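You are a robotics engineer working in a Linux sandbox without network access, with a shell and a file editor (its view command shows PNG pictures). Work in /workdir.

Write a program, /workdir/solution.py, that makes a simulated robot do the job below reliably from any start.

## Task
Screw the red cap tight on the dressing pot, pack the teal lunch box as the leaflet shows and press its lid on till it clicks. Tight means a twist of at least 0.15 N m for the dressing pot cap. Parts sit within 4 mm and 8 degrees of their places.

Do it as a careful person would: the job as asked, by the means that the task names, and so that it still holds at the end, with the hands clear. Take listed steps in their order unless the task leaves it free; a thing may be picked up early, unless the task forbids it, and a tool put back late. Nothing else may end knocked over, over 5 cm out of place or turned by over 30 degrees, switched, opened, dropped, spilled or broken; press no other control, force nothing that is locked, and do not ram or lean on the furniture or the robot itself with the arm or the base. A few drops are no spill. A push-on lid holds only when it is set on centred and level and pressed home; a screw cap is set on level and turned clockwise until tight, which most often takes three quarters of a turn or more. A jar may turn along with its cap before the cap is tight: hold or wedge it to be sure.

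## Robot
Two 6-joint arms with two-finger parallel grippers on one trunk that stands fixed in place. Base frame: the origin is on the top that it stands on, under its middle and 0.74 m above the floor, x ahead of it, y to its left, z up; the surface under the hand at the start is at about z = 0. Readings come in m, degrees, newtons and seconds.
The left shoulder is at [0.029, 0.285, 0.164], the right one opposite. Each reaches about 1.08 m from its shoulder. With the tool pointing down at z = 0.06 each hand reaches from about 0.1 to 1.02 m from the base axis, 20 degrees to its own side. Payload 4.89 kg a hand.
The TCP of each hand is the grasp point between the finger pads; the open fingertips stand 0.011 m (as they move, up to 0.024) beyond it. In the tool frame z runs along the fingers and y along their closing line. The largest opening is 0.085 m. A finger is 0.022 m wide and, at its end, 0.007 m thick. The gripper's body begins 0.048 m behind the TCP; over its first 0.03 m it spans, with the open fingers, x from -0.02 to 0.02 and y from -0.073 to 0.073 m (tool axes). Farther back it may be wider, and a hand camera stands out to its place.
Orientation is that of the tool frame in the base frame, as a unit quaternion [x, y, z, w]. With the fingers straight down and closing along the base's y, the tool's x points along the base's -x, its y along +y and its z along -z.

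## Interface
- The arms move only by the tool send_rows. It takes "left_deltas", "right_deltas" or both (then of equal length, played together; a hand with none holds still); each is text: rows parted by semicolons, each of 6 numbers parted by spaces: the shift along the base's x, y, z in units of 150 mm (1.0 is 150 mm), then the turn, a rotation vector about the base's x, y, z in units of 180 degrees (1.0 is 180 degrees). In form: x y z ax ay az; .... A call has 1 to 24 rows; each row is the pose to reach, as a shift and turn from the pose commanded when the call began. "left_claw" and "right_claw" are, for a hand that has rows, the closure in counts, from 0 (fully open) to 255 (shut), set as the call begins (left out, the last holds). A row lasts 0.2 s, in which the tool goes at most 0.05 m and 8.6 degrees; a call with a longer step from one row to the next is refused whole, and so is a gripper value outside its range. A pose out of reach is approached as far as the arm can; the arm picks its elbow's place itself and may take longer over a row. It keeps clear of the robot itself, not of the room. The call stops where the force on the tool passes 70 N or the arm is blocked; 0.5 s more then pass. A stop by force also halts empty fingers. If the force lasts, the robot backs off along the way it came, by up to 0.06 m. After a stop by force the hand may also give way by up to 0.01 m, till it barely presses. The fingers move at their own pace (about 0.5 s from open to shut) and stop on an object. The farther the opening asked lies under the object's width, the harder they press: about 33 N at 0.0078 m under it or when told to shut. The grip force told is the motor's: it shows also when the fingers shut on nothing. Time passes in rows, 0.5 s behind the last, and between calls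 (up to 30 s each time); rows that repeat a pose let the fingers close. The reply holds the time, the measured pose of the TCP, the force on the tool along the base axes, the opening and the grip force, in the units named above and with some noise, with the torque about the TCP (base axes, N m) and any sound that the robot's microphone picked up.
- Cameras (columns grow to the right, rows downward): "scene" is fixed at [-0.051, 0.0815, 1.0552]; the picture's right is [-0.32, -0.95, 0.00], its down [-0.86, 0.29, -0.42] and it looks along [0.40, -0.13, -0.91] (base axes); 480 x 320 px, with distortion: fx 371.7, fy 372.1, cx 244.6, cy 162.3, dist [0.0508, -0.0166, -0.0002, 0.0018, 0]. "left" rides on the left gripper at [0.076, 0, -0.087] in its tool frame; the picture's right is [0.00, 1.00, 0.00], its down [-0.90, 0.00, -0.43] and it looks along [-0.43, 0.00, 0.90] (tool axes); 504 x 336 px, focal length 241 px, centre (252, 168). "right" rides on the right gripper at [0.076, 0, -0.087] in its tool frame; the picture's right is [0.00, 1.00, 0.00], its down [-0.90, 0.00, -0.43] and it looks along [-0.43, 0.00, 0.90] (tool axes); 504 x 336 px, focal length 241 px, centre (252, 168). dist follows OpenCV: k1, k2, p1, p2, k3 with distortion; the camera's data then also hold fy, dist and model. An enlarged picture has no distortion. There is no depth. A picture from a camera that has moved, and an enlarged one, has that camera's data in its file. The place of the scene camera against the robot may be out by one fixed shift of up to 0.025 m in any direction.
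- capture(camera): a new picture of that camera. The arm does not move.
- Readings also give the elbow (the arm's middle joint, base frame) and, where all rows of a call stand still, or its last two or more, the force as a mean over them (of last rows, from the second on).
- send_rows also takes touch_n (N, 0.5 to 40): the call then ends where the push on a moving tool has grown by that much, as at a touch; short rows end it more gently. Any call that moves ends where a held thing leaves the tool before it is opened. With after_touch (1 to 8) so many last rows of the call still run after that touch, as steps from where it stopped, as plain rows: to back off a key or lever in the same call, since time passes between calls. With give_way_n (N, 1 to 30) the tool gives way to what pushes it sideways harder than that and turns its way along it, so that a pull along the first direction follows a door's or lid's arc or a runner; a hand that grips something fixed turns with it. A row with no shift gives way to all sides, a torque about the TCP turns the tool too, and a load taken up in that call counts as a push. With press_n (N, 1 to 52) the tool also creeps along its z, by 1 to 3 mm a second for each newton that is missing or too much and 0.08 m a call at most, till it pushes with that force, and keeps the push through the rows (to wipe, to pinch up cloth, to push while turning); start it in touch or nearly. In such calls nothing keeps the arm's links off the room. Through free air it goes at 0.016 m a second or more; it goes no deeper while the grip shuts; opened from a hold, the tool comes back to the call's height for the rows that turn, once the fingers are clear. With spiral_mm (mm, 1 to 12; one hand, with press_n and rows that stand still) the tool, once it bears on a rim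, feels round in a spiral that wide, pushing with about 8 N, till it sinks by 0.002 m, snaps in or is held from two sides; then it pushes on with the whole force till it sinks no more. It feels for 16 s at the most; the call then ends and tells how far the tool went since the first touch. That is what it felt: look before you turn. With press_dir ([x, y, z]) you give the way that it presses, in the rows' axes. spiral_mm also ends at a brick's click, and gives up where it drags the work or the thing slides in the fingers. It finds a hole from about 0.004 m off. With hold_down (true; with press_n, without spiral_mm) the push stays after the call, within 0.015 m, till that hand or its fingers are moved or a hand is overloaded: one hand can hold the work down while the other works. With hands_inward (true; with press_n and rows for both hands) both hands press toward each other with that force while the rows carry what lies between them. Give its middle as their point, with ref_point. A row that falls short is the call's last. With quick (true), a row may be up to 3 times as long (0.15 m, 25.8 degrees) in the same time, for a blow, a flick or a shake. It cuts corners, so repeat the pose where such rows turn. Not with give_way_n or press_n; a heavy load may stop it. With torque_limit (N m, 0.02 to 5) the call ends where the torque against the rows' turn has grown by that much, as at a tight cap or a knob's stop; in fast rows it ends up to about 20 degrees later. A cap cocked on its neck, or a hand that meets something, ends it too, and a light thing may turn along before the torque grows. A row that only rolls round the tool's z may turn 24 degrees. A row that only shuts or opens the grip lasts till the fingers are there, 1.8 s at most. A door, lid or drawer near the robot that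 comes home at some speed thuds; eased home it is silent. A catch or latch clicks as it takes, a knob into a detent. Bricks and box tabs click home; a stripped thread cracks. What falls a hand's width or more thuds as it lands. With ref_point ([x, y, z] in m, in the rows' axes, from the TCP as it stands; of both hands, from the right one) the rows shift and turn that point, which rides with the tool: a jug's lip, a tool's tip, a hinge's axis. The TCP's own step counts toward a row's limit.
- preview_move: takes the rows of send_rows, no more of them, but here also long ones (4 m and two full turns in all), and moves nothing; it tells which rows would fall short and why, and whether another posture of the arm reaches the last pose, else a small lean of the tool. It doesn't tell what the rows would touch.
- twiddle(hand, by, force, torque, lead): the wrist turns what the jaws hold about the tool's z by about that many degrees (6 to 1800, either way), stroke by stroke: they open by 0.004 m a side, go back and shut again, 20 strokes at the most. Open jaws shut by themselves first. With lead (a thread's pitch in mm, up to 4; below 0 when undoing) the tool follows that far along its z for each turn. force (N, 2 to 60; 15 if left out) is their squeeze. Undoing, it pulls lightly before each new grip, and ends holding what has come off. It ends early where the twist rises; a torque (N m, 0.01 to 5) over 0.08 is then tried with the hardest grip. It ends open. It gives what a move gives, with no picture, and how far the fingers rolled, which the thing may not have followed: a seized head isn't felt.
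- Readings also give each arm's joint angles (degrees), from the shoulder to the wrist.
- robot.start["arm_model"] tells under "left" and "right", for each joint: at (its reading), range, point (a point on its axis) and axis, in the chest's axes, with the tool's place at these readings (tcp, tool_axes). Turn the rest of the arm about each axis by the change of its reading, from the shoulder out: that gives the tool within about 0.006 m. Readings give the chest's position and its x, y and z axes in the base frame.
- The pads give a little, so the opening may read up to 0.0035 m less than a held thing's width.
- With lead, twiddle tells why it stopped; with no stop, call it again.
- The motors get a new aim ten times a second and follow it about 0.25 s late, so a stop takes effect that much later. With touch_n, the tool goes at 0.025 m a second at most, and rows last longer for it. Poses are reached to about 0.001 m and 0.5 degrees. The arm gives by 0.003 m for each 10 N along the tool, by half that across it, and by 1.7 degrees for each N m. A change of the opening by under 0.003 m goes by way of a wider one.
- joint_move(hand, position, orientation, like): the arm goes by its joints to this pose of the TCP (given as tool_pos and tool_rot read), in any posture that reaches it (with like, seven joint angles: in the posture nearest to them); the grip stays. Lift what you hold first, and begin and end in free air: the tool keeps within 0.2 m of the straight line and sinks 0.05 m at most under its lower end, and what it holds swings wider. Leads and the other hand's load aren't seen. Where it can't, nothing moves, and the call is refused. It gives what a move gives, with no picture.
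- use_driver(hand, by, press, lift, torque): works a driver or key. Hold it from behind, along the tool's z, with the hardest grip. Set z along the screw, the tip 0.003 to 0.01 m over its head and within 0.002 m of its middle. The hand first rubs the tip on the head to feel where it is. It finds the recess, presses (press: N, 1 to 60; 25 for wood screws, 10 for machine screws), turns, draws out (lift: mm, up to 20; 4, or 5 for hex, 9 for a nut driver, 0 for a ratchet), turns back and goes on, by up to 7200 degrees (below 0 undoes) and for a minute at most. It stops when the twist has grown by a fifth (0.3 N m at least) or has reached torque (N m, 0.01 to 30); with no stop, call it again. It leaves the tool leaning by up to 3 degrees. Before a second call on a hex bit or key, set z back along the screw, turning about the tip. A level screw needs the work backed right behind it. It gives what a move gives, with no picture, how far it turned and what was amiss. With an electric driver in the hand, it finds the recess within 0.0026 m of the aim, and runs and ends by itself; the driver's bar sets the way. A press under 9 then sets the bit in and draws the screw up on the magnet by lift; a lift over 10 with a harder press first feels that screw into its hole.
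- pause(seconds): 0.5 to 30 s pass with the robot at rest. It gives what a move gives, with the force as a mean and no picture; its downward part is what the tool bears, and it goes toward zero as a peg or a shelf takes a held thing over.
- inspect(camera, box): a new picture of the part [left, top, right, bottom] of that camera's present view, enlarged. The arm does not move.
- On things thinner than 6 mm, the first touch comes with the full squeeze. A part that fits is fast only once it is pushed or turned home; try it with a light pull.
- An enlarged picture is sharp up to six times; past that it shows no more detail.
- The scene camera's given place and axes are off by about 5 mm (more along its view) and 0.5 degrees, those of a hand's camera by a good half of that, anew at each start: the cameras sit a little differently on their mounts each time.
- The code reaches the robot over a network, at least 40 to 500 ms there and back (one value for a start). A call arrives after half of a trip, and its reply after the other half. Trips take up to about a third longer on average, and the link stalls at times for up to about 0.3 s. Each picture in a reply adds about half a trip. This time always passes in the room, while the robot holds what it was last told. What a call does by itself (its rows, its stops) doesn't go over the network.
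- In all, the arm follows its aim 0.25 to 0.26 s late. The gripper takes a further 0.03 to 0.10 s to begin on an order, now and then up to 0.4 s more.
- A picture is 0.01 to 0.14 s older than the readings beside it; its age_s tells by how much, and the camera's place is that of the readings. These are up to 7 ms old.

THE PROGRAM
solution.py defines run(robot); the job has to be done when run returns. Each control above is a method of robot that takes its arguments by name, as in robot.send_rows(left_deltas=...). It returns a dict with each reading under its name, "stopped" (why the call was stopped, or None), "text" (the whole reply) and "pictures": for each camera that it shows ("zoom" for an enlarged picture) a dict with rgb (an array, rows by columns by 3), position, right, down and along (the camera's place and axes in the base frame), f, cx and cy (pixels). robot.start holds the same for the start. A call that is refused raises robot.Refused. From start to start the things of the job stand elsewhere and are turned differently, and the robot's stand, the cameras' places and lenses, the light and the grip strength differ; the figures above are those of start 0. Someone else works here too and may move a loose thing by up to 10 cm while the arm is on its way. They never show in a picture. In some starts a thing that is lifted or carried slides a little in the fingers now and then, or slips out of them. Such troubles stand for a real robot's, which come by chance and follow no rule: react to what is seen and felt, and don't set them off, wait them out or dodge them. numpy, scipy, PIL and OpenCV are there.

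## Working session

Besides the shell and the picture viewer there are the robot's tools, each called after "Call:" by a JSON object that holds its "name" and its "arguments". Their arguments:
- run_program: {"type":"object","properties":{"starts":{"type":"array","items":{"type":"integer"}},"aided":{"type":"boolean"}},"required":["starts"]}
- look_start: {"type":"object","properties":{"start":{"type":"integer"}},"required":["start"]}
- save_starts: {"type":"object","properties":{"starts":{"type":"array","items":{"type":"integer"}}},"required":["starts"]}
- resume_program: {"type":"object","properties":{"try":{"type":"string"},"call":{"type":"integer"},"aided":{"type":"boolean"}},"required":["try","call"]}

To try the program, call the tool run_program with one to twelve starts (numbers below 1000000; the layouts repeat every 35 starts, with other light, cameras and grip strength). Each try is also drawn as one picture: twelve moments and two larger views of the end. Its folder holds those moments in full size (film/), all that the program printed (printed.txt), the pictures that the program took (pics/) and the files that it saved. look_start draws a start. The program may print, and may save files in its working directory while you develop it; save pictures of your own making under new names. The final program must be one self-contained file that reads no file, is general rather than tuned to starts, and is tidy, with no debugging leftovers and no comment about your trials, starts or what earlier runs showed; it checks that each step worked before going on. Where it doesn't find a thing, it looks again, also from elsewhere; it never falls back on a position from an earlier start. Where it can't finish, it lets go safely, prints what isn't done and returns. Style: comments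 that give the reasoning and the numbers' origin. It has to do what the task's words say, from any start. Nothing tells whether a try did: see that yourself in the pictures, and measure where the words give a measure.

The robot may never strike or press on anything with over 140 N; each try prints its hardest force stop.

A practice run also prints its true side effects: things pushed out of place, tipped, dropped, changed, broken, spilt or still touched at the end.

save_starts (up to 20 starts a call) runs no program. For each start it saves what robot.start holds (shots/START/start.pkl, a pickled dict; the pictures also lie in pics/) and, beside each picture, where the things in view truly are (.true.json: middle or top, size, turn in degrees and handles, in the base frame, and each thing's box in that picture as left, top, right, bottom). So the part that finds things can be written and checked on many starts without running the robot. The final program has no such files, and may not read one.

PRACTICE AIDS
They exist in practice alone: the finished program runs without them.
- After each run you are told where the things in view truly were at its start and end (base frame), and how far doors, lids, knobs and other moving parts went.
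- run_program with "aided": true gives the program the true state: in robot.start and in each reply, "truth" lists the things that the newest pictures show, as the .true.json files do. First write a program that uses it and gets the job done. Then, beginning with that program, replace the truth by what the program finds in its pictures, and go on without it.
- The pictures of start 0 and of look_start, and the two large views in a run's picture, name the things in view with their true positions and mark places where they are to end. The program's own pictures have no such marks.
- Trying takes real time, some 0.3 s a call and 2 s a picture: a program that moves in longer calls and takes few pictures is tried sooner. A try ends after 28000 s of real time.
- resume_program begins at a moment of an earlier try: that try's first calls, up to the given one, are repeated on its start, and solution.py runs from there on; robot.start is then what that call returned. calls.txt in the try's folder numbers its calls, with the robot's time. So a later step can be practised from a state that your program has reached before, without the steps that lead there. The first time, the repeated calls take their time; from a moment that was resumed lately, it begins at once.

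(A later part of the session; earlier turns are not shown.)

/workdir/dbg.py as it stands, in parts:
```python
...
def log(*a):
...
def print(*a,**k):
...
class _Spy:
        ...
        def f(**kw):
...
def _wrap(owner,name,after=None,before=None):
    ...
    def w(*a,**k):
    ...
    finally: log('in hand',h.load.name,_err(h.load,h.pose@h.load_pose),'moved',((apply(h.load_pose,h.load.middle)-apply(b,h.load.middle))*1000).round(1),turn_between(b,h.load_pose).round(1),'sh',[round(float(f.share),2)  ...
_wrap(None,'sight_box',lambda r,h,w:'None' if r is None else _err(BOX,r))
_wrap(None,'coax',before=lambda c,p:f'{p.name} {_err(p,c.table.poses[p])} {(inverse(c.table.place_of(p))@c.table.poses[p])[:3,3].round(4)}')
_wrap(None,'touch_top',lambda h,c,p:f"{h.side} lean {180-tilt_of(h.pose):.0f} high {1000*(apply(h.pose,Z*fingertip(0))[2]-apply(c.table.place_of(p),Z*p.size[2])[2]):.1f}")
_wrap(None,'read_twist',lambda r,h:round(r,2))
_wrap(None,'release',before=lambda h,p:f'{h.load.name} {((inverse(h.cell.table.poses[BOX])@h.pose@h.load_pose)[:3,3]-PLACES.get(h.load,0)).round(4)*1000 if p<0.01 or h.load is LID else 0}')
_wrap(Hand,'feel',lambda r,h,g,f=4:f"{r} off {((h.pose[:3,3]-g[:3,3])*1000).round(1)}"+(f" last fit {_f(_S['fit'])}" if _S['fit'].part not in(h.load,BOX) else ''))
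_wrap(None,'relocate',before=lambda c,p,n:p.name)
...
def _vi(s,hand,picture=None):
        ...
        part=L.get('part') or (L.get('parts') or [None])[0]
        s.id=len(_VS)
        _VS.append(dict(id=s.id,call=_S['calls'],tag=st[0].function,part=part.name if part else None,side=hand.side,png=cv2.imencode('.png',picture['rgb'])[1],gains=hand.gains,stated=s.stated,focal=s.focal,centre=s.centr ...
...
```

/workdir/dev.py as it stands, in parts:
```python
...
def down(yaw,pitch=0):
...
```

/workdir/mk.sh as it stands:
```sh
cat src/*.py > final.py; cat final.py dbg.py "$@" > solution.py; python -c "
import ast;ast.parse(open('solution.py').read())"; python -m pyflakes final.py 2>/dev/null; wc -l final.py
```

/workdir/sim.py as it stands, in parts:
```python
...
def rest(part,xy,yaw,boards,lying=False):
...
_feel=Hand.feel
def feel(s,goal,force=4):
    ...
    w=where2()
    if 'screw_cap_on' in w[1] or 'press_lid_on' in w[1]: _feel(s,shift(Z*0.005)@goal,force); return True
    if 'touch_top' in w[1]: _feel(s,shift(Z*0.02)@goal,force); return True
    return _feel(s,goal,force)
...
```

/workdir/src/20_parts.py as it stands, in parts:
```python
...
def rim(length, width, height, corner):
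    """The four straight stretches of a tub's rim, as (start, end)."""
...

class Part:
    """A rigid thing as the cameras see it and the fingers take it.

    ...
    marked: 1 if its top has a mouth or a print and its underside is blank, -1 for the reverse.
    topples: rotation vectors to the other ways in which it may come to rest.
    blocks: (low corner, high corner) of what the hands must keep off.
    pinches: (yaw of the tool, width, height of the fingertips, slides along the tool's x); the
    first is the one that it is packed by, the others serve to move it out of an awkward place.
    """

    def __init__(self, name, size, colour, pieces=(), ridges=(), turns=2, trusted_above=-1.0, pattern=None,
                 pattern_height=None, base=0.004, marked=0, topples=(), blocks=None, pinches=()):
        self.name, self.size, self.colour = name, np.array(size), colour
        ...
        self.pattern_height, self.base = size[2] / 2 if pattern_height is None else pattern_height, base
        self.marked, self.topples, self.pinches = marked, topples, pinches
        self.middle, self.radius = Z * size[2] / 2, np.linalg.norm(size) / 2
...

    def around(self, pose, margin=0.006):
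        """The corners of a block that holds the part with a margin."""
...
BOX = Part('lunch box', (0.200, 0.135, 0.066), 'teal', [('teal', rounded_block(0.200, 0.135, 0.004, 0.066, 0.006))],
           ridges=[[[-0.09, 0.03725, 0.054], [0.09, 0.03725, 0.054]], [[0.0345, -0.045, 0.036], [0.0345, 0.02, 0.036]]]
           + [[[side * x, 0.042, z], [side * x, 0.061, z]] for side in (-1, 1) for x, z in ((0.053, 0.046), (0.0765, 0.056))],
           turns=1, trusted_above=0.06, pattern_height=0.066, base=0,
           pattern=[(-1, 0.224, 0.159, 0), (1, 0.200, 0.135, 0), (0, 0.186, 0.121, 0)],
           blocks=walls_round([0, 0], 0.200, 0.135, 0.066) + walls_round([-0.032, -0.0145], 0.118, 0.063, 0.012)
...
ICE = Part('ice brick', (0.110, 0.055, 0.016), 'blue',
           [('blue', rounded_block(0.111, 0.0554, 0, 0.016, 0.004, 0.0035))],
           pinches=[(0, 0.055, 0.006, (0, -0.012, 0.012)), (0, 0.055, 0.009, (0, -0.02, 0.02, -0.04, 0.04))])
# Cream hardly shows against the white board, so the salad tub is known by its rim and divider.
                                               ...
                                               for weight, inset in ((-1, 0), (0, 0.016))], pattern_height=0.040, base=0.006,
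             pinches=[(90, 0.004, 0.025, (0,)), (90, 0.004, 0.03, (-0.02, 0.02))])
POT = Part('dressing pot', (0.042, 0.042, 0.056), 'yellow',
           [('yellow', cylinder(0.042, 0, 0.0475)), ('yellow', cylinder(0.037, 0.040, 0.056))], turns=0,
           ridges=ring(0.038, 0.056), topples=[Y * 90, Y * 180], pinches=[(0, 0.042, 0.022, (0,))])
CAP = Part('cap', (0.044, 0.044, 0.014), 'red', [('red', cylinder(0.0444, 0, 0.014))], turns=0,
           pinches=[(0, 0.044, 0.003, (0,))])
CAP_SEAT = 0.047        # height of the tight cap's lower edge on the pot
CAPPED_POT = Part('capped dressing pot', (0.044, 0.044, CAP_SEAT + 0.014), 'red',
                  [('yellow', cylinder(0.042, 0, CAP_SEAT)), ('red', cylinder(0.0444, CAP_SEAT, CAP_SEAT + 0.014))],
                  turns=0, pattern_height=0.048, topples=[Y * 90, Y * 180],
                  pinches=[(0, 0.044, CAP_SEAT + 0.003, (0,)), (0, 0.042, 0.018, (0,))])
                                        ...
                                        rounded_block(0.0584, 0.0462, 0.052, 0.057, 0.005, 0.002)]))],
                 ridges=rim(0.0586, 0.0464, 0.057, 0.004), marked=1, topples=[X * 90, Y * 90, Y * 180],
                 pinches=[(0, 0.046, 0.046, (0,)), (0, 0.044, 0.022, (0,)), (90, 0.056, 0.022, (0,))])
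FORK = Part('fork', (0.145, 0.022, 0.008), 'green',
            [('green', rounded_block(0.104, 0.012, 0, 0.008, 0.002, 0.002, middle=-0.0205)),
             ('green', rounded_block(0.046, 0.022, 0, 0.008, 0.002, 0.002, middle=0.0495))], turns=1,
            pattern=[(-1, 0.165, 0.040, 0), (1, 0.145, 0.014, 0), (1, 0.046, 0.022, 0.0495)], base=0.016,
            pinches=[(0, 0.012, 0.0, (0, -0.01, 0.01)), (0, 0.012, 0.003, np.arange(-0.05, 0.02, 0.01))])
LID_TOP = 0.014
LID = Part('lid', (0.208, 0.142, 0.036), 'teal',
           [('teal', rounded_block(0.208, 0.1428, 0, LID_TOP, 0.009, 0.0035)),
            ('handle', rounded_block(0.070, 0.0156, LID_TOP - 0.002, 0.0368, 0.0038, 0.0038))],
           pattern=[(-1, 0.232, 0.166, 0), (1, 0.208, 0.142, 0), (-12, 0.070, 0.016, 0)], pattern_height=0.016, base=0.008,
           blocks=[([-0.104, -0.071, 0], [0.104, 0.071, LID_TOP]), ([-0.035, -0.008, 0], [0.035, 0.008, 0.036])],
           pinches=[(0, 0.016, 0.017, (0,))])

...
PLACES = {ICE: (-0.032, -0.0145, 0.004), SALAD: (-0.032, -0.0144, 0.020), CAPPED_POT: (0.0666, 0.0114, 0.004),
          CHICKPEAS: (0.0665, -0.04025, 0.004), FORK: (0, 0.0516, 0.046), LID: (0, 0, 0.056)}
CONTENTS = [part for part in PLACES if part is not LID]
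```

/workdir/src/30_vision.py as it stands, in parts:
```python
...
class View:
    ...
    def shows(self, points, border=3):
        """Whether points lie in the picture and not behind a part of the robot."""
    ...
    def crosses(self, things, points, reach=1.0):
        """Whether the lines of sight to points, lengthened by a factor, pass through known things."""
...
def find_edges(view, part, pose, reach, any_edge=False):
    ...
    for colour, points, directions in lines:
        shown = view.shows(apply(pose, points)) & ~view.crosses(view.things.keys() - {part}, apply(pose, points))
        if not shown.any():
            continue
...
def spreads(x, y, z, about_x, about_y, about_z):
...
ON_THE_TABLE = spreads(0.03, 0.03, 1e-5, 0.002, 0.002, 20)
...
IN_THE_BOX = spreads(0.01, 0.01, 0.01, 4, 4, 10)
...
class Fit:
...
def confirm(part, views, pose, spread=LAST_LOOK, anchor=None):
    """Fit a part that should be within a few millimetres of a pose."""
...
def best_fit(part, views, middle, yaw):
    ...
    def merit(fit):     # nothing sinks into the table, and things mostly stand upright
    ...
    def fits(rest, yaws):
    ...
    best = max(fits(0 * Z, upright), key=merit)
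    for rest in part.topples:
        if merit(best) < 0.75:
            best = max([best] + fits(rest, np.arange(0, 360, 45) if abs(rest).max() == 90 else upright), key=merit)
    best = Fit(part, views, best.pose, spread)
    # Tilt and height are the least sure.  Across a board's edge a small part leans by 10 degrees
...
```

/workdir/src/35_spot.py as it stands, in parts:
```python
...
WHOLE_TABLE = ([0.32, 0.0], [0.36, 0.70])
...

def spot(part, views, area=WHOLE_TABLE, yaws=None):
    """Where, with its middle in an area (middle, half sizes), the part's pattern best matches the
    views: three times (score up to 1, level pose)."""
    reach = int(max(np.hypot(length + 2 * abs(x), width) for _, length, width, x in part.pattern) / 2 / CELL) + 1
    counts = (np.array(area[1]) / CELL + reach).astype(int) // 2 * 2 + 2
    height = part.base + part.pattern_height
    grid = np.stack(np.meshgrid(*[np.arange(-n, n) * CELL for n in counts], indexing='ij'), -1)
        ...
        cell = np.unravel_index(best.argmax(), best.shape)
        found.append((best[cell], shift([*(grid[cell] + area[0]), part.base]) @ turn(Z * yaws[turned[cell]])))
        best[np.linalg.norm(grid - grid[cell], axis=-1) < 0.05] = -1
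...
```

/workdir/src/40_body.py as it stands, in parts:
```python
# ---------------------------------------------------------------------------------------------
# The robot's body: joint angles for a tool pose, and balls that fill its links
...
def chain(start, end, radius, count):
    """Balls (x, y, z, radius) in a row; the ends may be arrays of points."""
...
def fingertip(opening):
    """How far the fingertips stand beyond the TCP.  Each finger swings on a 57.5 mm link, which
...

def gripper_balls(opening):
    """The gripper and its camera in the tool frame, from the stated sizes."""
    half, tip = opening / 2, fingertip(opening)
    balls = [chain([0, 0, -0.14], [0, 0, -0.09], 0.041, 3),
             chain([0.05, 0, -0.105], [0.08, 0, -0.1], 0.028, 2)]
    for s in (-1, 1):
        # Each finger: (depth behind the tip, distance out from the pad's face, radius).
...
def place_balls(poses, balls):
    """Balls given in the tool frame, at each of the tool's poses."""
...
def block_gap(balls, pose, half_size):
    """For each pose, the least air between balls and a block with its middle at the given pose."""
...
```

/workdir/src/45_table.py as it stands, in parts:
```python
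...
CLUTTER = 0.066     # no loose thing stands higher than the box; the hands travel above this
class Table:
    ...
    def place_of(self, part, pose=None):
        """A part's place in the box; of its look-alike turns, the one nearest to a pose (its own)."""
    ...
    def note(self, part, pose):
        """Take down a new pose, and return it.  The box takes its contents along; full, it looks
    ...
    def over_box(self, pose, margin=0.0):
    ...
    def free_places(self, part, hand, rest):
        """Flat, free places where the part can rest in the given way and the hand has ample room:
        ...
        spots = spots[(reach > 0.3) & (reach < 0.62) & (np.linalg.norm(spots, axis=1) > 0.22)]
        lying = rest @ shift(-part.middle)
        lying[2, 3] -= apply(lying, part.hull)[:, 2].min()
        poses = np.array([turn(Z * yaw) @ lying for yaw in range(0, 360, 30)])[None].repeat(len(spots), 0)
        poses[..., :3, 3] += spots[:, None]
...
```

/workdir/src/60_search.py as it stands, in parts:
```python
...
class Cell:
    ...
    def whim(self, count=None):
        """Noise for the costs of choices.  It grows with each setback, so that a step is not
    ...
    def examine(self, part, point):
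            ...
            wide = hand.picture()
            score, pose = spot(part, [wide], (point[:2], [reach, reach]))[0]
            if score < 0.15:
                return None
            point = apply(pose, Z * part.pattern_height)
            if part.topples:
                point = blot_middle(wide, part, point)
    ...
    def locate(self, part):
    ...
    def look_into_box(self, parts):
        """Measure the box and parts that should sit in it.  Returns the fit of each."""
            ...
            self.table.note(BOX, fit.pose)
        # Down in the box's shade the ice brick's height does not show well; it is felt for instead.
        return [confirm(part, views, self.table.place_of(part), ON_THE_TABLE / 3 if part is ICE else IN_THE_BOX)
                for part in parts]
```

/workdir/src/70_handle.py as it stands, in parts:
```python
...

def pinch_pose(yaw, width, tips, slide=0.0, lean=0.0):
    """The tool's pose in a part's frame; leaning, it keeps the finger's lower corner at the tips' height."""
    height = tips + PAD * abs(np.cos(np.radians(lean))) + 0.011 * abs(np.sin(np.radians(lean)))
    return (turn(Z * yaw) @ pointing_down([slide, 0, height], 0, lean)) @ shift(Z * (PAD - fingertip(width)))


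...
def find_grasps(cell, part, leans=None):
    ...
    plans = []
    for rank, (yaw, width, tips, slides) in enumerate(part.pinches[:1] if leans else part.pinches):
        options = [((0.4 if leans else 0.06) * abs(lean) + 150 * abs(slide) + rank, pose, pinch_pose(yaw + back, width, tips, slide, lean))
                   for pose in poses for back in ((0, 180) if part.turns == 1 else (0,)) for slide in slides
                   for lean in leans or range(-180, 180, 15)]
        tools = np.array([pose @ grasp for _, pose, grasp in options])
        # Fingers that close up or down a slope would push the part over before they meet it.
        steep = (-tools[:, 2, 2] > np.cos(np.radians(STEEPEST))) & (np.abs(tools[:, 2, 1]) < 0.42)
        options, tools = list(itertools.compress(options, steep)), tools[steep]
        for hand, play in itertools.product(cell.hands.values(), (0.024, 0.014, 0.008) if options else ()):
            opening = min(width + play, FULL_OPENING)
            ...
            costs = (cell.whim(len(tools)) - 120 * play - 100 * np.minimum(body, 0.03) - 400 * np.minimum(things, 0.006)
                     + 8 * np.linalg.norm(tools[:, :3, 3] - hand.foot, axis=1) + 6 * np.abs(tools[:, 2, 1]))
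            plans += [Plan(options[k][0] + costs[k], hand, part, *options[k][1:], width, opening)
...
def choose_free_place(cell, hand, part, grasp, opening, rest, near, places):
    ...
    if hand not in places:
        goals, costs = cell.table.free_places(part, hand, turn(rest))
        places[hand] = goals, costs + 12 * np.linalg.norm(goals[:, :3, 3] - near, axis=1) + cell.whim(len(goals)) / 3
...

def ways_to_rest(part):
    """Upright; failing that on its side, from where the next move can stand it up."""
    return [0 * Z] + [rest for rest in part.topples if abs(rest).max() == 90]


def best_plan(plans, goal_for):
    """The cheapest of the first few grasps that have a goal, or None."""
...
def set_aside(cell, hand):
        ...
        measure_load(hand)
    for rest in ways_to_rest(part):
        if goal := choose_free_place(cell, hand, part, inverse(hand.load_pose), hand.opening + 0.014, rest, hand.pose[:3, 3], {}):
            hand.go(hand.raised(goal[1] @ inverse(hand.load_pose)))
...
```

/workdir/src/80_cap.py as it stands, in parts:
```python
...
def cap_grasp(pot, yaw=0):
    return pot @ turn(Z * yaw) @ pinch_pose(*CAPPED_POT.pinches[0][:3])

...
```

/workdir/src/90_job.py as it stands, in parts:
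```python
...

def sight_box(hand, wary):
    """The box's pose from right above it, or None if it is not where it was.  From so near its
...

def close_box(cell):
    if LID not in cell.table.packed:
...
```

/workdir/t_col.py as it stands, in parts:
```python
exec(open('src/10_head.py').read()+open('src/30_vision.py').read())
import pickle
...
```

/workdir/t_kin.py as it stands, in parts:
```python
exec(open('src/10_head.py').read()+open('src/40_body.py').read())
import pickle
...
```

View /workdir/v/m.png

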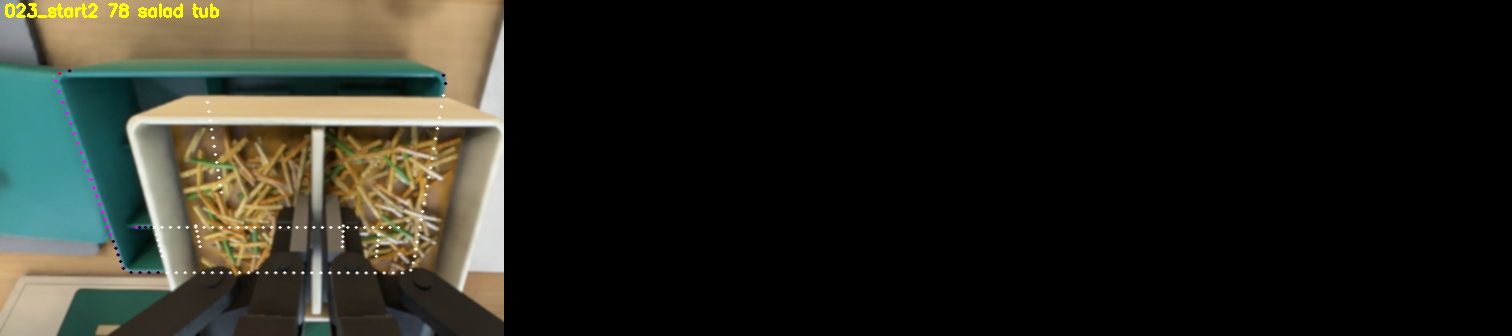

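```bash
cd /workdir && export OMP_NUM_THREADS=1 OPENBLAS_NUM_THREADS=1; grep "slipped" runs/*/log.txt | cut -c1-130; grep -n -B7 "slipped" runs/020*/log.txt | sed -E 's/ +/ /g; s/runs.020_//; s/log.txt//' | cut -c1-200; python t_v.py 023_start0:79: 023_start0:81: 023_start0:92: 023_start0:94: 023_start0:231: 023_start0:233: 023_start0:171: 023_start0:169:
```

```text
runs/017_start13/log.txt:[262 p128 t522] PRINT Setback: the dressing pot slipped out of the fingers.
runs/017_start13/log.txt:[465 p187 t949] PRINT Setback: the dressing pot slipped out of the fingers.
runs/020_start5/log.txt:[ 96 p 51 t148] PRINT Setback: the cap slipped out of the fingers.
runs/023_start0/log.txt:[255 p 73 t504] PRINT Setback: the ice brick slipped out of the fingers.
start5/-11-[ 78 p 46 t115] stand_pot right (np.int64(50), 160)
start5/-12-[ 84 p 50 t120] examine cap at [ 104. -289. 7.] err [ 0.4 0.1 -0. ] tilt 0.0/0 dyaw -0.0 sh [0.99 1. ] n [114 112] doubt 0.2
start5/-13-[ 84 p 50 t120] relocate cap
start5/-14-[ 84 p 50 t120] pick cap right cost -1.2 lean 30 open 0.068 tool yaw -90 goal [ 0.36 -0.45 0. ]
start5/-15-[ 91 p 51 t134] feel False off [0.8 1.1 0.3] last fit cap at [ 104. -289. 7.] err [0.3 0.2 0. ] tilt 0.0/0 dyaw 0.0 sh [1.] n [120] doubt 0.2
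start5/-16-[ 93 p 51 t137] pick grip 0.0441 20.2
start5/-17-[ 96 p 51 t145] r {} [ 472.2 -468. 114.9] j6 -156.6 F [0.1, 0.3, -0.3] T [0.02, 0.02, 0.03] 0.0 row 14 (right hand): the held thing left the tool; the commanded pose is now th []
start5/:18:[ 96 p 51 t148] PRINT Setback: the cap slipped out of the fingers.
```

View /workdir/v/m.png

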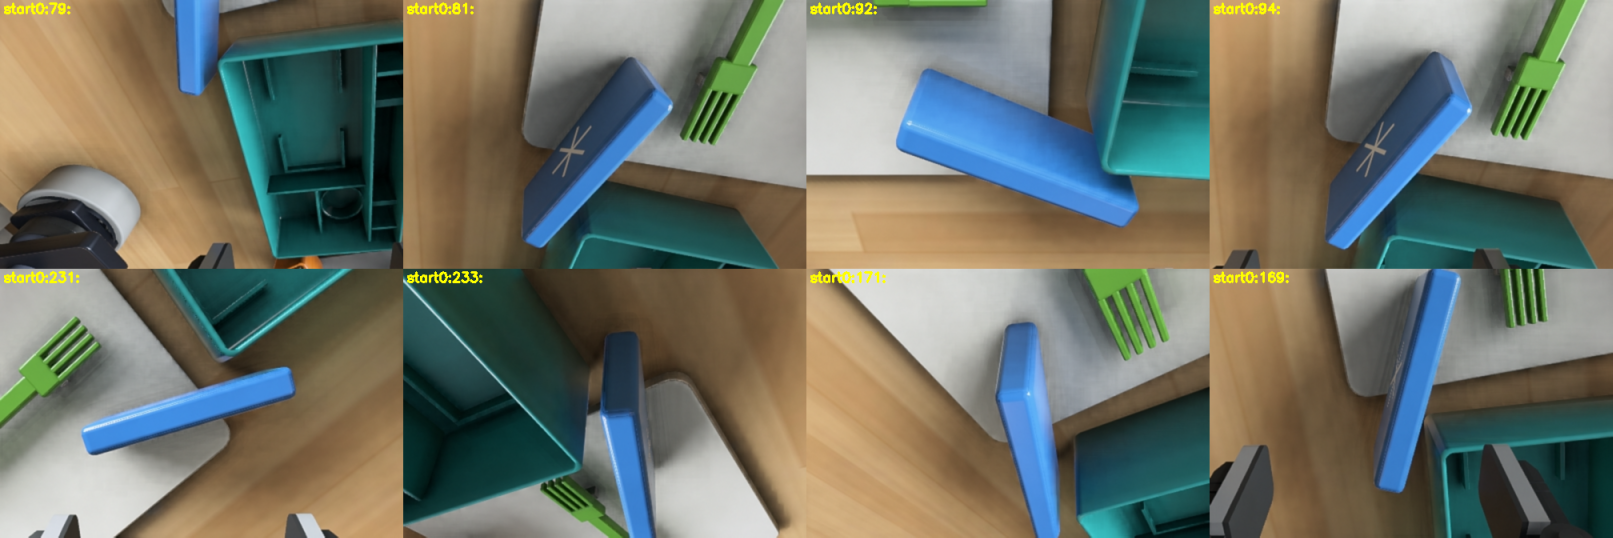

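```bash
cd /workdir && rm -rf src_023 && cp -r src src_023 && python - <<'E'
def sub(p,*pairs):
    p='src/'+p; s=open(p).read()
    for a,b in zip(pairs[::2],pairs[1::2]):
        assert s.count(a)==1,(p,a,s.count(a)); s=s.replace(a,b)
    open(p,'w').write(s)
sub('20_parts.py',
'''class Part:
''','''# A way to hold a part: its width there, how high the fingertips stand, the places along the tool's
# x to choose from, and the tool's yaw.  All count with the part resting as a rotation vector says.
Pinch = namedtuple('Pinch', 'width tips slides yaw rest', defaults=[(0,), 0, 0 * Z])


class Part:
''',
'''    topples: rotation vectors to the other ways in which it may come to rest.
''','''    sides: if it can topple, the rotation vectors to the sides from which it can be stood up again.
''',
'''    pinches: (yaw of the tool, width, height of the fingertips, slides along the tool's x); the
    first is the one that it is packed by, the others serve to move it out of an awkward place.
''','''    pinches: it is packed by the first; the others serve to move it out of an awkward place.
''',
"marked=0, topples=(),","marked=0, sides=(),",
"self.marked, self.topples, self.pinches = marked, topples, pinches","self.marked, self.sides, self.pinches = marked, sides, pinches",
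'''    def around(self''','''    def resting(self, rest):
        """The part's pose when it is turned by a rotation vector and lies on the origin."""
        pose = turn(rest) @ shift(-self.middle)
        return shift(-Z * apply(pose, self.hull)[:, 2].min()) @ pose

    def around(self''',
'''0.004, 0.0035))],
           pinches=[(0, 0.055, 0.006, (0, -0.012, 0.012)), (0, 0.055, 0.009, (0, -0.02, 0.02, -0.04, 0.04))])''',
'''0.004, 0.0035))], marked=1, sides=[Y * 90],
           pinches=[Pinch(0.055, 0.006, (0, -0.012, 0.012))]
           + [Pinch(width, tips, (0, -0.02, 0.02, -0.04, 0.04), rest=rest) for width, tips, rest in
              ((0.055, 0.004, 0 * Z), (0.055, 0.004, Y * 180), (0.016, 0.025, X * 90), (0.016, 0.025, -X * 90))])''',
"pinches=[(90, 0.004, 0.025, (0,)), (90, 0.004, 0.03, (-0.02, 0.02))]","pinches=[Pinch(0.004, 0.025, yaw=90), Pinch(0.004, 0.03, (-0.02, 0.02), 90)]",
"topples=[Y * 90, Y * 180], pinches=[(0, 0.042, 0.022, (0,))]","sides=[Y * 90], pinches=[Pinch(0.042, 0.022)]",
'''turns=0,
           pinches=[(0, 0.044, 0.003, (0,))])''','''turns=0,
           sides=[Y * 90], pinches=[Pinch(0.044, 0.003), Pinch(0.044, 0.003, rest=Y * 180)])''',
'''topples=[Y * 90, Y * 180],
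                  pinches=[(0, 0.044, CAP_SEAT + 0.003, (0,)), (0, 0.042, 0.018, (0,))])''','''sides=[Y * 90],
                  pinches=[Pinch(0.044, CAP_SEAT + 0.003), Pinch(0.042, 0.018), Pinch(0.042, 0.018, rest=Y * 180)])''',
'''topples=[X * 90, Y * 90, Y * 180],
                 pinches=[(0, 0.046, 0.046, (0,)), (0, 0.044, 0.022, (0,)), (90, 0.056, 0.022, (0,))])''','''sides=[X * 90, Y * 90],
                 pinches=[Pinch(0.046, 0.046), Pinch(0.044, 0.022), Pinch(0.056, 0.022, yaw=90)])''',
"pinches=[(0, 0.012, 0.0, (0, -0.01, 0.01)), (0, 0.012, 0.003, np.arange(-0.05, 0.02, 0.01))]","pinches=[Pinch(0.012, 0.0, (0, -0.01, 0.01)), Pinch(0.012, 0.002, np.arange(-0.06, 0.02, 0.01))]",
"pinches=[(0, 0.016, 0.017, (0,))]","pinches=[Pinch(0.016, 0.017)]")
sub('30_vision.py',
'''        shown = view.shows(apply(pose, points)) & ~view.crosses(view.things.keys() - {part}, apply(pose, points))
''','''        others, world = view.things.keys() - {part}, apply(pose, points)
        # An edge does not show behind another thing, nor before one of its own colour.
        shown = (view.shows(world) & ~view.crosses(others, world)
                 & ~view.crosses([other for other in others if other.colour == colour], world, np.inf))
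''',
'''    for rest in part.topples:
        if merit(best) < 0.75:
            best = max([best] + fits(rest, np.arange(0, 360, 45) if abs(rest).max() == 90 else upright), key=merit)
''','''    # Dropped, a part may lean on something, or have toppled.
    yaws = yaw + np.arange(0, 360, 180 if part.size[0] > 0.1 else 45)
    for tilt in (90, 180, 45, 135) if part.sides else (30, 55):
        if merit(best) < 0.78:
            for axis in (X, Y) if part.turns == 2 else (X, Y, -X, -Y) if part.turns else (Y,):
                best = max([best] + fits(axis * tilt, upright if tilt == 180 else yaws), key=merit)
''')
sub('35_spot.py',
"def spot(part, views, area=WHOLE_TABLE, yaws=None):","def spot(part, views, area=WHOLE_TABLE, yaws=None, rise=0.0):",
'''    views: three times (score up to 1, level pose)."""''','''    views: three times (score up to 1, level pose).  It is looked for a rise above its usual base."""''',
"height = part.base + part.pattern_height","height = part.base + rise + part.pattern_height",
"area[0]), part.base])","area[0]), part.base + rise])")
sub('45_table.py',
'''        lying = rest @ shift(-part.middle)
        lying[2, 3] -= apply(lying, part.hull)[:, 2].min()
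        poses = np.array([turn(Z * yaw) @ lying for''','''        poses = np.array([turn(Z * yaw) @ part.resting(rest) for''')
sub('60_search.py',
'''            score, pose = spot(part, [wide], (point[:2], [reach, reach]))[0]
''','''            rises = (0, 0.04) if part is not BOX and self.table.over_box(shift(point)) else (0,)
            score, pose = max((spot(part, [wide], (point[:2], [reach, reach]), rise=rise)[0] for rise in rises),
                              key=lambda found: found[0])
''',
"if part.topples:","if part.sides:")
sub('70_handle.py',
'''def pinch_pose(yaw, width, tips, slide=0.0, lean=0.0):
    """The tool's pose in a part's frame; leaning, it keeps the finger's lower corner at the tips' height."""
    height = tips + PAD * abs(np.cos(np.radians(lean))) + 0.011 * abs(np.sin(np.radians(lean)))
    return (turn(Z * yaw) @ pointing_down([slide, 0, height], 0, lean)) @ shift(Z * (PAD - fingertip(width)))
''','''def pinch_pose(pinch, slide=0.0, lean=0.0):
    """The tool's pose over a resting part; leaning, it keeps the finger's lower corner at the tips' height."""
    height = pinch.tips + PAD * abs(np.cos(np.radians(lean))) + 0.011 * abs(np.sin(np.radians(lean)))
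    return turn(Z * pinch.yaw) @ pointing_down([slide, 0, height], 0, lean) @ shift(Z * (PAD - fingertip(pinch.width)))
''',
'''    for rank, (yaw, width, tips, slides) in enumerate(part.pinches[:1] if leans else part.pinches):
        options = [((0.4 if leans else 0.06) * abs(lean) + 150 * abs(slide) + rank, pose, pinch_pose(yaw + back, width, tips, slide, lean))
                   for pose in poses for back in ((0, 180) if part.turns == 1 else (0,)) for slide in slides
                   for lean in leans or range(-180, 180, 15)]
        tools = np.array([pose @ grasp for _, pose, grasp in options])
        # Fingers that close up or down a slope would push the part over before they meet it.
        steep = (-tools[:, 2, 2] > np.cos(np.radians(STEEPEST))) & (np.abs(tools[:, 2, 1]) < 0.42)
        options, tools = list(itertools.compress(options, steep)), tools[steep]
''','''    for rank, pinch in enumerate(part.pinches[:1] if leans else part.pinches):
        width, upright = pinch.width, inverse(part.resting(pinch.rest))
        grasps = [((0.4 if leans else 0.06) * abs(lean) + 150 * abs(slide) + rank, upright @ pinch_pose(pinch, slide, lean) @ turn(Z * back))
                  for back in ((0, 180) if part.turns == 1 else (0,)) for slide in pinch.slides
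                  for lean in leans or range(-180, 180, 15)]
        options = [(cost, pose, grasp) for cost, grasp in grasps
                   if block_gap(place_balls(grasp[None], PALM), shift(part.middle), part.size / 2) > 0
                   for pose in poses if angle_between((pose @ grasp)[:3, 2], -Z) < STEEPEST]
        tools = np.array([pose @ grasp for _, pose, grasp in options])
''',
"+ 6 * np.abs(tools[:, 2, 1]))","+ 20 * tools[:, 2, 1] ** 2)",
"cell.table.free_places(part, hand, turn(rest))","cell.table.free_places(part, hand, rest)",
'''def ways_to_rest(part):
    """Upright; failing that on its side, from where the next move can stand it up."""
    return [0 * Z] + [rest for rest in part.topples if abs(rest).max() == 90]


''','',
'''    for rest in ways_to_rest(part):
        if goal''','''    for rest in (0 * Z, *part.sides):
        if goal''',
'''    for rest in ways_to_rest(part):
        places''','''    for rest in (0 * Z, *part.sides):       # upright, or else so that the next move can stand it up
        places''')
sub('40_body.py',
'''def gripper_balls(opening):
    """The gripper and its camera in the tool frame, from the stated sizes."""
    half, tip = opening / 2, fingertip(opening)
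    balls = [chain([0, 0, -0.14], [0, 0, -0.09], 0.041, 3),
             chain([0.05, 0, -0.105], [0.08, 0, -0.1], 0.028, 2)]
''','''# The gripper's body and its camera in the tool frame, from the stated sizes.
PALM = np.vstack([chain([0, 0, -0.14], [0, 0, -0.09], 0.041, 3), chain([0.05, 0, -0.105], [0.08, 0, -0.1], 0.028, 2)])


def gripper_balls(opening):
    half, tip = opening / 2, fingertip(opening)
    balls = [PALM]
''')
sub('80_cap.py',"pinch_pose(*CAPPED_POT.pinches[0][:3])","pinch_pose(CAPPED_POT.pinches[0])")
E
python - <<'E'
p='/workdir/src/90_job.py'; s=open(p).read()
a=s.index('def sight_box'); b=s.index('# ------',s.index('def close_box'))
new='''def sight_box(hand):
    """The box's pose from right above it, or None if it does not seem to be where it was."""
    box = hand.cell.table.poses[BOX]
    view = hand.picture(BOX.around(box))
    # Its height is left a little free: that takes up what is left of the camera's error.
    spread = spreads(0.003, 0.003, 0.0015, 0.002, 0.002, 2)
    fit = confirm(BOX, [view], box, spread)
    # From so near its ends hardly show, so try whether it fits better when pushed lengthwise.
    for slide in np.arange(-0.102, 0.11, 0.012):
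        pushed = confirm(BOX, [view], box @ shift(X * slide), spread)
        if pushed.share > fit.share and pushed.hits > fit.hits + 2 and gap(pushed.pose, fit.pose)[0] > 0.006:
            return None
    return shift(Z * (box - fit.pose)[2, 3]) @ fit.pose if fit.share > 0.5 else None


def put_in(cell, part):
    """Fetch a part and let it into its cell."""
    table, just_found = cell.table, False
    hand, place = fetch_for_box(cell, part, leans=(0, -15, 15, -30, 30))
    for _ in range(5):
        hand.go(hand.raised(table.poses[BOX] @ place @ inverse(hand.load_pose)))
        measure_load(hand)
        if (box := sight_box(hand)) is not None:
            table.note(BOX, box)
        elif not just_found:
            before = table.poses[BOX]
            just_found = gap(cell.locate(BOX), before)[0] < 0.003
            continue
        if not part.turns:
            hand.load_pose = squared(hand.load_pose)
        seated = table.poses[BOX] @ place @ inverse(hand.load_pose)
        tool = lowest_clear(table, seated, hand.opening)
        hand.settle(shift(Z * (CLUTTER + 0.006 - PLACES[part][2])) @ seated)
        if not hand.feel(tool) and part in FLAT_PARTS:      # these hang free till they drop
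            hand.settle(tool)
        if hand.pose[2, 3] < tool[2, 3] + 0.004:
            release(hand, FINGER_PLAY)
            table.poses[part] = table.poses[BOX] @ place
            return
        hand.withdraw()
        just_found = False
    raise Trouble(f'the {part.name} does not go into its cell')


def touch_top(cell, part, points):
    """Set the shut fingers of a hand lightly on a part in the box, at the first of some points
    that it has to be able to reach.  Returns the hand."""
    options = []
    for hand, yaw, lean in itertools.product(cell.hands.values(), range(0, 360, 90), (0, -15, 15)):
        tools = np.array([pointing_down(point, yaw_of(cell.table.poses[BOX]) + yaw, lean) @ shift(-Z * fingertip(0)) for point in points])
        body, things = hand.air(np.concatenate([tools, above(tools, 0)]), 0, (part,), 0)
        if body.min() > 0:
            options.append((hand.effort(tools[0]) + abs(lean) - 8000 * min(things.min(), 0.004) + cell.whim(), hand, tools[0]))
    if not options:
        raise Trouble(f'no hand can reach the {part.name}')
    _, hand, tool = min(options, key=lambda option: option[0])
    hand.set_opening(0)
    hand.go(above(tool[None], 0)[0], then=[tool])
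    hand.feel(shift(-Z * 0.008) @ tool, 3)
    return hand


def lies_low(cell, part):
    """Feel whether a part lies on its seat; caught on a kerb or a stop, its middle is 4 mm higher."""
    top = apply(cell.table.place_of(part), Z * part.size[2])
    hand = touch_top(cell, part, [top])
    height = apply(hand.pose, Z * fingertip(0))[2] - 0.011 * np.sin(np.radians(tilt_of(hand.pose)))
    hand.withdraw()
    return -0.003 < height - top[2] < 0.002


def coax(cell, part):
    """Draw a part that is caught in its cell to its place, under a light press of the fingertips:
    by its middle or, if it lies askew, by the end that is further off.  A small circle at the
    end takes up the error of measuring."""
    pose, place = cell.table.poses[part], cell.table.place_of(part)
    handles = [Z * part.size[2] + X * part.size[0] * share for share in (0, -0.3, 0.3)]
    offsets = (apply(place, handles) - apply(pose, handles)) * [1, 1, 0]
    k = np.argmax(np.linalg.norm(offsets, axis=1) + [0.002, 0, 0])
    hand = touch_top(cell, part, [apply(pose, handles[k]), apply(place, handles[k])])
    there = shift(offsets[k]) @ turned_about(shift(hand.pose[:3, 3]), hand.pose, yaw_of(inverse(pose) @ place))
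    circle = [shift(apply(turn(Z * angle), X * 0.002)) @ there for angle in range(0, 361, 45)]
    hand.send([blend(hand.pose, there, share) for share in np.linspace(0, 1, 13)] + circle + [there], press_n=4)
    hand.ease(4)
    hand.withdraw()


def misfit(table, part, pose):
    """How far a part is from its place in the box: (distance, angle)."""
    place = table.place_of(part, pose)
    return np.linalg.norm(apply(pose, part.middle) - apply(place, part.middle)), gap(pose, place)[1]


def sits_right(table, part, pose):
    """Within 4 mm and 8 degrees is asked; the rest is left for the error of measuring."""
    distance, angle = misfit(table, part, pose)
    return distance < 0.0034 and angle < 6


def seen_in_place(cell, fit):
    """Whether a look into the box, or failing that a closer one, shows a part in its place."""
    return fit.share > 0.5 and sits_right(cell.table, fit.part, fit.pose) or sits_right(cell.table, fit.part, cell.locate(fit.part))


def is_packed(cell, part):
    """The ice brick shows badly in the box's shade, but lies low only between its kerbs."""
    fit, = cell.look_into_box([part])
    return (part is ICE or seen_in_place(cell, fit)) and (part not in FLAT_PARTS or lies_low(cell, part))


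def pack(cell, part):
    table = cell.table
    table.packed.discard(part)
    if cell.setbacks:
        cell.locate(BOX)
    distance, angle = misfit(table, part, cell.locate(part))
    if distance > 0.005 and (angle > 60 or not table.over_box(table.poses[part]) or find_grasps(cell, part)) or angle > 60:
        put_in(cell, part)
    elif distance > 0.005 or not is_packed(cell, part):
        coax(cell, part)
    if not is_packed(cell, part):
        raise Trouble(f'the {part.name} does not sit in its place')
    table.packed.add(part)


def check_packing(cell):
    """A last look at what lies on top, before the lid hides it."""
    if cell.setbacks:
        cell.locate(BOX)
    for fit in cell.look_into_box(CONTENTS[1:]):
        if not seen_in_place(cell, fit):
            pack(cell, fit.part)


def seat_lid(hand, seated):
    """Lower the lid over the box's rim.  Centred, it first bears 3 mm above its seat; on the rim
    10 mm, and 6 mm if only one side has gone down."""
    for _ in range(6):
        hand.settle(shift(Z * 0.013) @ seated)
        if not hand.feel(shift(-Z * 0.003) @ seated):
            raise Trouble('the box is not under the lid')
        if hand.pose[2, 3] > seated[2, 3] + 0.0045:
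            hand.send([hand.pose] * 4, press_n=10, spiral_mm=4)
        if hand.pose[2, 3] < seated[2, 3] + 0.0045:
            return
        seated = shift((hand.pose - seated)[:3, 3] * [1, 1, 0]) @ seated
    raise Trouble('the lid does not go over the rim')


def press_lid_on(cell):
    table = cell.table
    if cell.setbacks:
        if table.over_box(cell.locate(LID), 0.06) and apply(table.poses[LID], LID.corners)[:, 2].max() > CLUTTER:
            relocate(cell, LID, table.poses[LID][:3, 3])
        check_packing(cell)
    cell.locate(LID)
    hand, place = fetch_for_box(cell, LID, leans=(0,))
    hand.go(hand.raised(table.poses[BOX] @ place @ inverse(hand.load_pose)))
    measure_load(hand)
    cell.sounds.clear()
    seat_lid(hand, table.poses[BOX] @ place @ inverse(hand.load_pose))
    # It snaps at about 20 N.  The push goes well past that, so that it is home all round.
    for force in (15, 25, 35, 48):
        hand.send([hand.pose] * 6, press_n=force)
        clicked = any('snap' in sound or 'click' in sound for sound in cell.sounds)
        if clicked and force >= 35:
            break
    hand.ease(force)
    if not clicked:
        raise Trouble('the lid does not click')
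    table.packed.add(LID)
    release(hand, 0.014)


def close_box(cell):
    if LID not in cell.table.packed:
        press_lid_on(cell)
    fit, = cell.look_into_box([LID])
    if fit.share < 0.5 or not sits_right(cell.table, LID, fit.pose):
        raise Trouble('the lid has clicked, but is not seen to sit square on the box')


'''
s=s[:a]+new+s[b:]
open(p,'w').write(s)
p='/workdir/src/20_parts.py'; s=open(p).read()
s=s.replace("CONTENTS = [part for part in PLACES if part is not LID]\n","CONTENTS = [part for part in PLACES if part is not LID]\nFLAT_PARTS = (ICE, FORK)\n")
open(p,'w').write(s)
p='/workdir/src/60_search.py'; s=open(p).read()
s=s.replace('''        # Down in the box's shade the ice brick's height does not show well; it is felt for instead.
        return [confirm(part, views, self.table.place_of(part), ON_THE_TABLE / 3 if part is ICE else IN_THE_BOX)
''','''        # The height of the flat parts does not show well; it is felt for instead.
        return [confirm(part, views, self.table.place_of(part), ON_THE_TABLE / 3 if part in FLAT_PARTS else IN_THE_BOX)
''')
open(p,'w').write(s)
E
cat t_ex.py; cat v/sim1.txt
```

```text
exec(open('off.py').read())
import os
parts=[BYNAME[n] for n in sys.argv[1].split(',')]; runs=sys.argv[2:] or sorted(glob.glob('runs/018*'))
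ims=[];lab=[]
for p in parts:
    E=[];t0=time.time()
    for r in runs:
        V=views(r,'examine',p); k=0
        while k+3<len(V):
            w=V[k:k+4]
            if w[1].focal<245 and p.size[0]<0.1: k+=1; continue
            k+=4; t=w[3].truth.get(TN[p])
            if not t or 'start35' in r and p in(ICE,SALAD): continue
            pts=[];sc=[]
            for v in w[::2]:
                s,pose=spot(p,[v],(t['centre'][:2],[0.1,0.1]))[0]; pts.append(apply(pose,Z*p.pattern_height)); sc.append(s)
                if p.topples: pts[-1]=blot_middle(v,p,pts[-1])
            mid=meeting_point(w[1::2],pts)+p.middle-Z*p.pattern_height
            f=best_fit(p,w[1::2],mid,yaw_of(pose)); free=Fit(p,w[1::2],f.pose,FREE,NEAR_REACH); per=360/p.turns if p.turns else 1e-9
            e=(apply(f.pose,p.middle)-t['centre'])*1000; ef=(apply(free.pose,p.middle)-t['centre'])*1000
            row=[*e,tilt_of(f.pose)-t['tilt'],(yaw_of(f.pose)-t['yaw']+per/2)%per-per/2,ef[2],tilt_of(free.pose)-t['tilt'],f.share,f.shares.min(),min(sc),np.linalg.norm(mid-t['centre'])*1000]; E.append(row)
            if abs(e).max()>1.5 or abs(row[3])>2.5 or abs(row[4])>2 or f.share<0.68:
                print('  ',r[-7:],w[0].id,t['tilt'],np.round(row,2)); ims+=[draw(v,p,f.pose) for v in w[1::2]]; lab+=[r[-7:]]*2
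    E=np.array(E); print(p.name,len(E),'med',np.median(E,0).round(2),'mad',np.median(abs(E-np.median(E,0)),0).round(2),'min',E[:,7:10].min(0).round(2),f'{(time.time()-t0)/len(E):.1f}s')
if ims: mont(ims[:12],'v/m.png',4,0.75,lab)
20 FAIL 1143s cpu 194 ['32x reloc chickpea tub', '8x !the chickpea tub cannot be taken from its top. @pack>put_in>fetch_for_box>fetch', '1x Not done: pack the chickpea tub, pack the fork, check the packing, press the lid on.']
42 ok 452s cpu 55 ['6x reloc cap', '1x !the cap cannot be taken from its top. @cap_pot>screw_cap_on>fetch']
59 ok 534s cpu 54 ['9x reloc dressing pot', '2x !the pot does not come to stand where it can be capped. @cap_pot>screw_cap_on>stand_pot']
79 of 80 [(('capp', 0, 55), 80), (('chic', 0, 67), 74), (('chic', 15, 69), 4), (('chic', 30, 71), 1), (('fork', 0, 68), 78), (('fork', 15, 70), 1), (('ice ', 0, 26), 77), (('ice ', 15, 28), 3), (('sala', 0, 45), 79), (('sala', 15, 48), 1)]
```

```bash
cd /workdir && python - <<'E'
p='src/90_job.py'; s=open(p).read()
a=s.index("    distance, angle = misfit(table, part, cell.locate(part))\n    if distance > 0.005"); b=s.index("    if not is_packed(cell, part):\n        raise")
s=s[:a]+'''    pose = cell.locate(part)
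    distance, angle = misfit(table, part, pose)
    if not table.over_box(pose) or angle > 45 or distance > 0.008 and find_grasps(cell, part):
        put_in(cell, part)
    elif cell.setbacks > 1 or not sits_right(table, part, pose):
        coax(cell, part)
'''+s[b:]
open(p,'w').write(s)
s=open('dbg.py').read()
s=s.replace("lambda r,h,w:'None'","lambda r,h:'None'").replace("_wrap(None,'touch_top',lambda h,c,p:","_wrap(None,'touch_top',lambda h,c,p,q:")
s=s.replace('''f"{r} off {((h.pose[:3,3]-g[:3,3])*1000).round(1)}"''','''f"{r} off {((h.pose[:3,3]-g[:3,3])*1000).round(1)} {turn_between(g,h.pose).round(1)}"''')
s=s.replace('''if _S['fit'].part not in(h.load,BOX) else''','''if _S['fit'].part not in(h.load,BOX) and f==5 else''')
s=s.replace("s.id=len(_VS)","s.id=len(_VS); part=part or (L.get('fit') and L['fit'].part)")
open('dbg.py','w').write(s)
s=open('t_ex.py').read().replace('p.topples','p.sides'); open('t_ex.py','w').write(s)
s=open('sim.py').read().replace("_feel(s,shift(Z*0.02)@goal,force); return True","_feel(s,shift(Z*0.008)@goal,force); return True").replace("or 'press_lid_on' in w[1]","or 'seat_lid' in w[1]"); open('sim.py','w').write(s)
E
sh mk.sh; export OMP_NUM_THREADS=1 OPENBLAS_NUM_THREADS=1; (timeout 500 python sim.py 0 4 v > v/s.txt 2>&1 &) ; timeout 550 python t_ex.py "ice brick,cap" runs/018* runs/023_start0 2>&1 | cut -c1-150 | tail -60; cat v/s.txt
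```

```text
1977 final.py
   start56 18 0 [-0.58 -0.03  0.45  3.3  -0.28  0.47  3.    0.74  0.72  0.82  7.13]
   _start0 18 9 [ 1.25  1.51 -1.49  0.14  0.11 -1.7   0.18  0.78  0.52  0.77  9.42]
   _start0 68 9 [ 0.78  0.56 -1.06  4.52  0.4  -1.11  4.68  0.83  0.74  0.86  8.39]
   _start0 111 90 [ 1.58 -0.48 -0.86 -0.99  0.44 -0.85 -0.98  0.92  0.89  0.33  6.09]
   _start0 129 90 [ 0.93 -0.51 -1.61  0.3   0.51 -1.61  0.31  0.89  0.85  0.36  4.27]
   _start0 154 90 [ 1.53 -0.68 -1.76 -1.15  0.51 -1.54 -1.    0.92  0.85  0.36  7.78]
   _start0 167 90 [-0.46 -1.98 -1.53 -0.48  0.49 -1.46 -0.46  0.72  0.5   0.37 11.91]
   _start0 175 90 [ 1.4   0.03 -3.99 -1.49  0.52 -4.06 -1.52  0.93  0.92  0.35  6.44]
   _start0 204 90 [ 1.81 -0.5  -1.83 -0.3   0.49 -1.8  -0.29  0.9   0.88  0.46  9.65]
   _start0 208 90 [ 1.45  0.19 -4.   -1.81  0.53 -4.01 -1.86  0.65  0.56  0.38  6.06]
   _start0 217 90 [-0.22 -0.75 -1.57  0.46  1.02 -1.66  0.46  0.74  0.54  0.41  8.56]
   _start0 229 90 [ 0.3  -0.27  1.37 -0.57  0.55  1.35 -0.57  0.68  0.51  0.36  3.56]
   _start0 237 90 [ 1.81 -0.81 -4.07 -1.47  0.46 -4.07 -1.47  0.92  0.84  0.34  4.3 ]
   _start0 258 90 [-1.4  -1.41 -3.25  0.12  0.38 -3.26  0.11  0.92  0.85  0.47  4.43]
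   _start0 271 90 [-0.37 -0.97 -2.47  0.08  0.59 -2.49  0.08  0.99  0.99  0.37 18.  ]
   _start0 275 90 [ 0.56 -1.32 -2.03 -1.95  0.58 -2.04 -1.94  0.7   0.59  0.4   3.5 ]
   _start0 317 90 [ 1.98 -0.88 -2.73  0.63  0.46 -2.8   0.64  0.8   0.73  0.52  5.89]
ice brick 54 med [ 0.27 -0.79 -0.65  0.13  0.54 -0.76  0.24  0.9   0.85  0.47  8.07] mad [0.49 0.34 0.55 0.34 0.21 0.57 0.4  0.05 0.08 0.1  2.09] min 
cap 13 med [-0.21 -0.   -0.    0.    0.   -0.73  1.32  0.98  0.97  0.86  2.47] mad [0.42 0.34 0.   0.   0.   0.41 0.72 0.02 0.03 0.01 0.61] min [0.78 
0 ok 326s cpu 26 ['1x reloc cap']
1 ok 336s cpu 59 []
```

```bash
cd /workdir && cat > e5.py <<'E'


# ---- experiment: let each part fall once, near or over the box
_DUE={'set':{ICE,SALAD,CAPPED_POT,CHICKPEAS,FORK,LID,CAP}}
_fol=Hand.follow
def _dropping(self,way,*a,**k):
    import inspect as _i
    st=[f.function for f in _i.stack(0)[1:4]]
    g=_DUE.setdefault('g',np.random.default_rng(int(abs(self.cell.table.poses.get(BOX,np.eye(4))[0,3])*1e6)+len(_VS))) if self.load else None
    if self.load in _DUE['set'] and st[0]=='go' and st[1] in('put_in','press_lid_on','screw_cap_on'):
        part=self.load; _DUE['set'].discard(part)
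        if part is not CAP or g.uniform()<0.5:
            rows=subdivide([self.pose]+list(way),0.008,2); mids=np.array([apply(r@self.load_pose,part.middle) for r in rows])
            d=(np.abs(apply(inverse(self.cell.table.poses[BOX]),mids)[:,:2])-BOX.size[:2]/2).max(1)
            near=np.flatnonzero(d<0.6*part.radius) if part is not CAP else []
            k=g.choice(near) if len(near) else g.integers(len(rows))
            n=max(1,int(len(way)*(k+1)/len(rows)))
            _fol(self,list(way[:n-1])+[rows[k]])
            log('DROP',part.name,(apply(inverse(self.cell.table.poses[BOX]),mids[k])*1000).round(0))
            hold=self.load; self.load=None
            self.set_opening(min(0.085,self.opening+0.012)); self.load=hold; self.set_opening(0)
            return
    return _fol(self,way,*a,**k)
Hand.follow=_dropping
def persist(cell, step, *arguments):
    for cell.setbacks in range(5):
        try:
            recover(cell); step(cell, *arguments); return True
        except Trouble as trouble:
            print(f'Setback: {trouble}.')
    print('GAVE UP',step.__name__,*[a.name for a in arguments])
    return step is not Cell.explore and step is not cap_pot
E
sh mk.sh e5.py; cat v/s.txt
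```

```text
1977 final.py
0 ok 326s cpu 26 ['1x reloc cap']
1 ok 336s cpu 59 []
2 ok 382s cpu 38 ['1x reloc dressing pot', '1x reloc cap']
```

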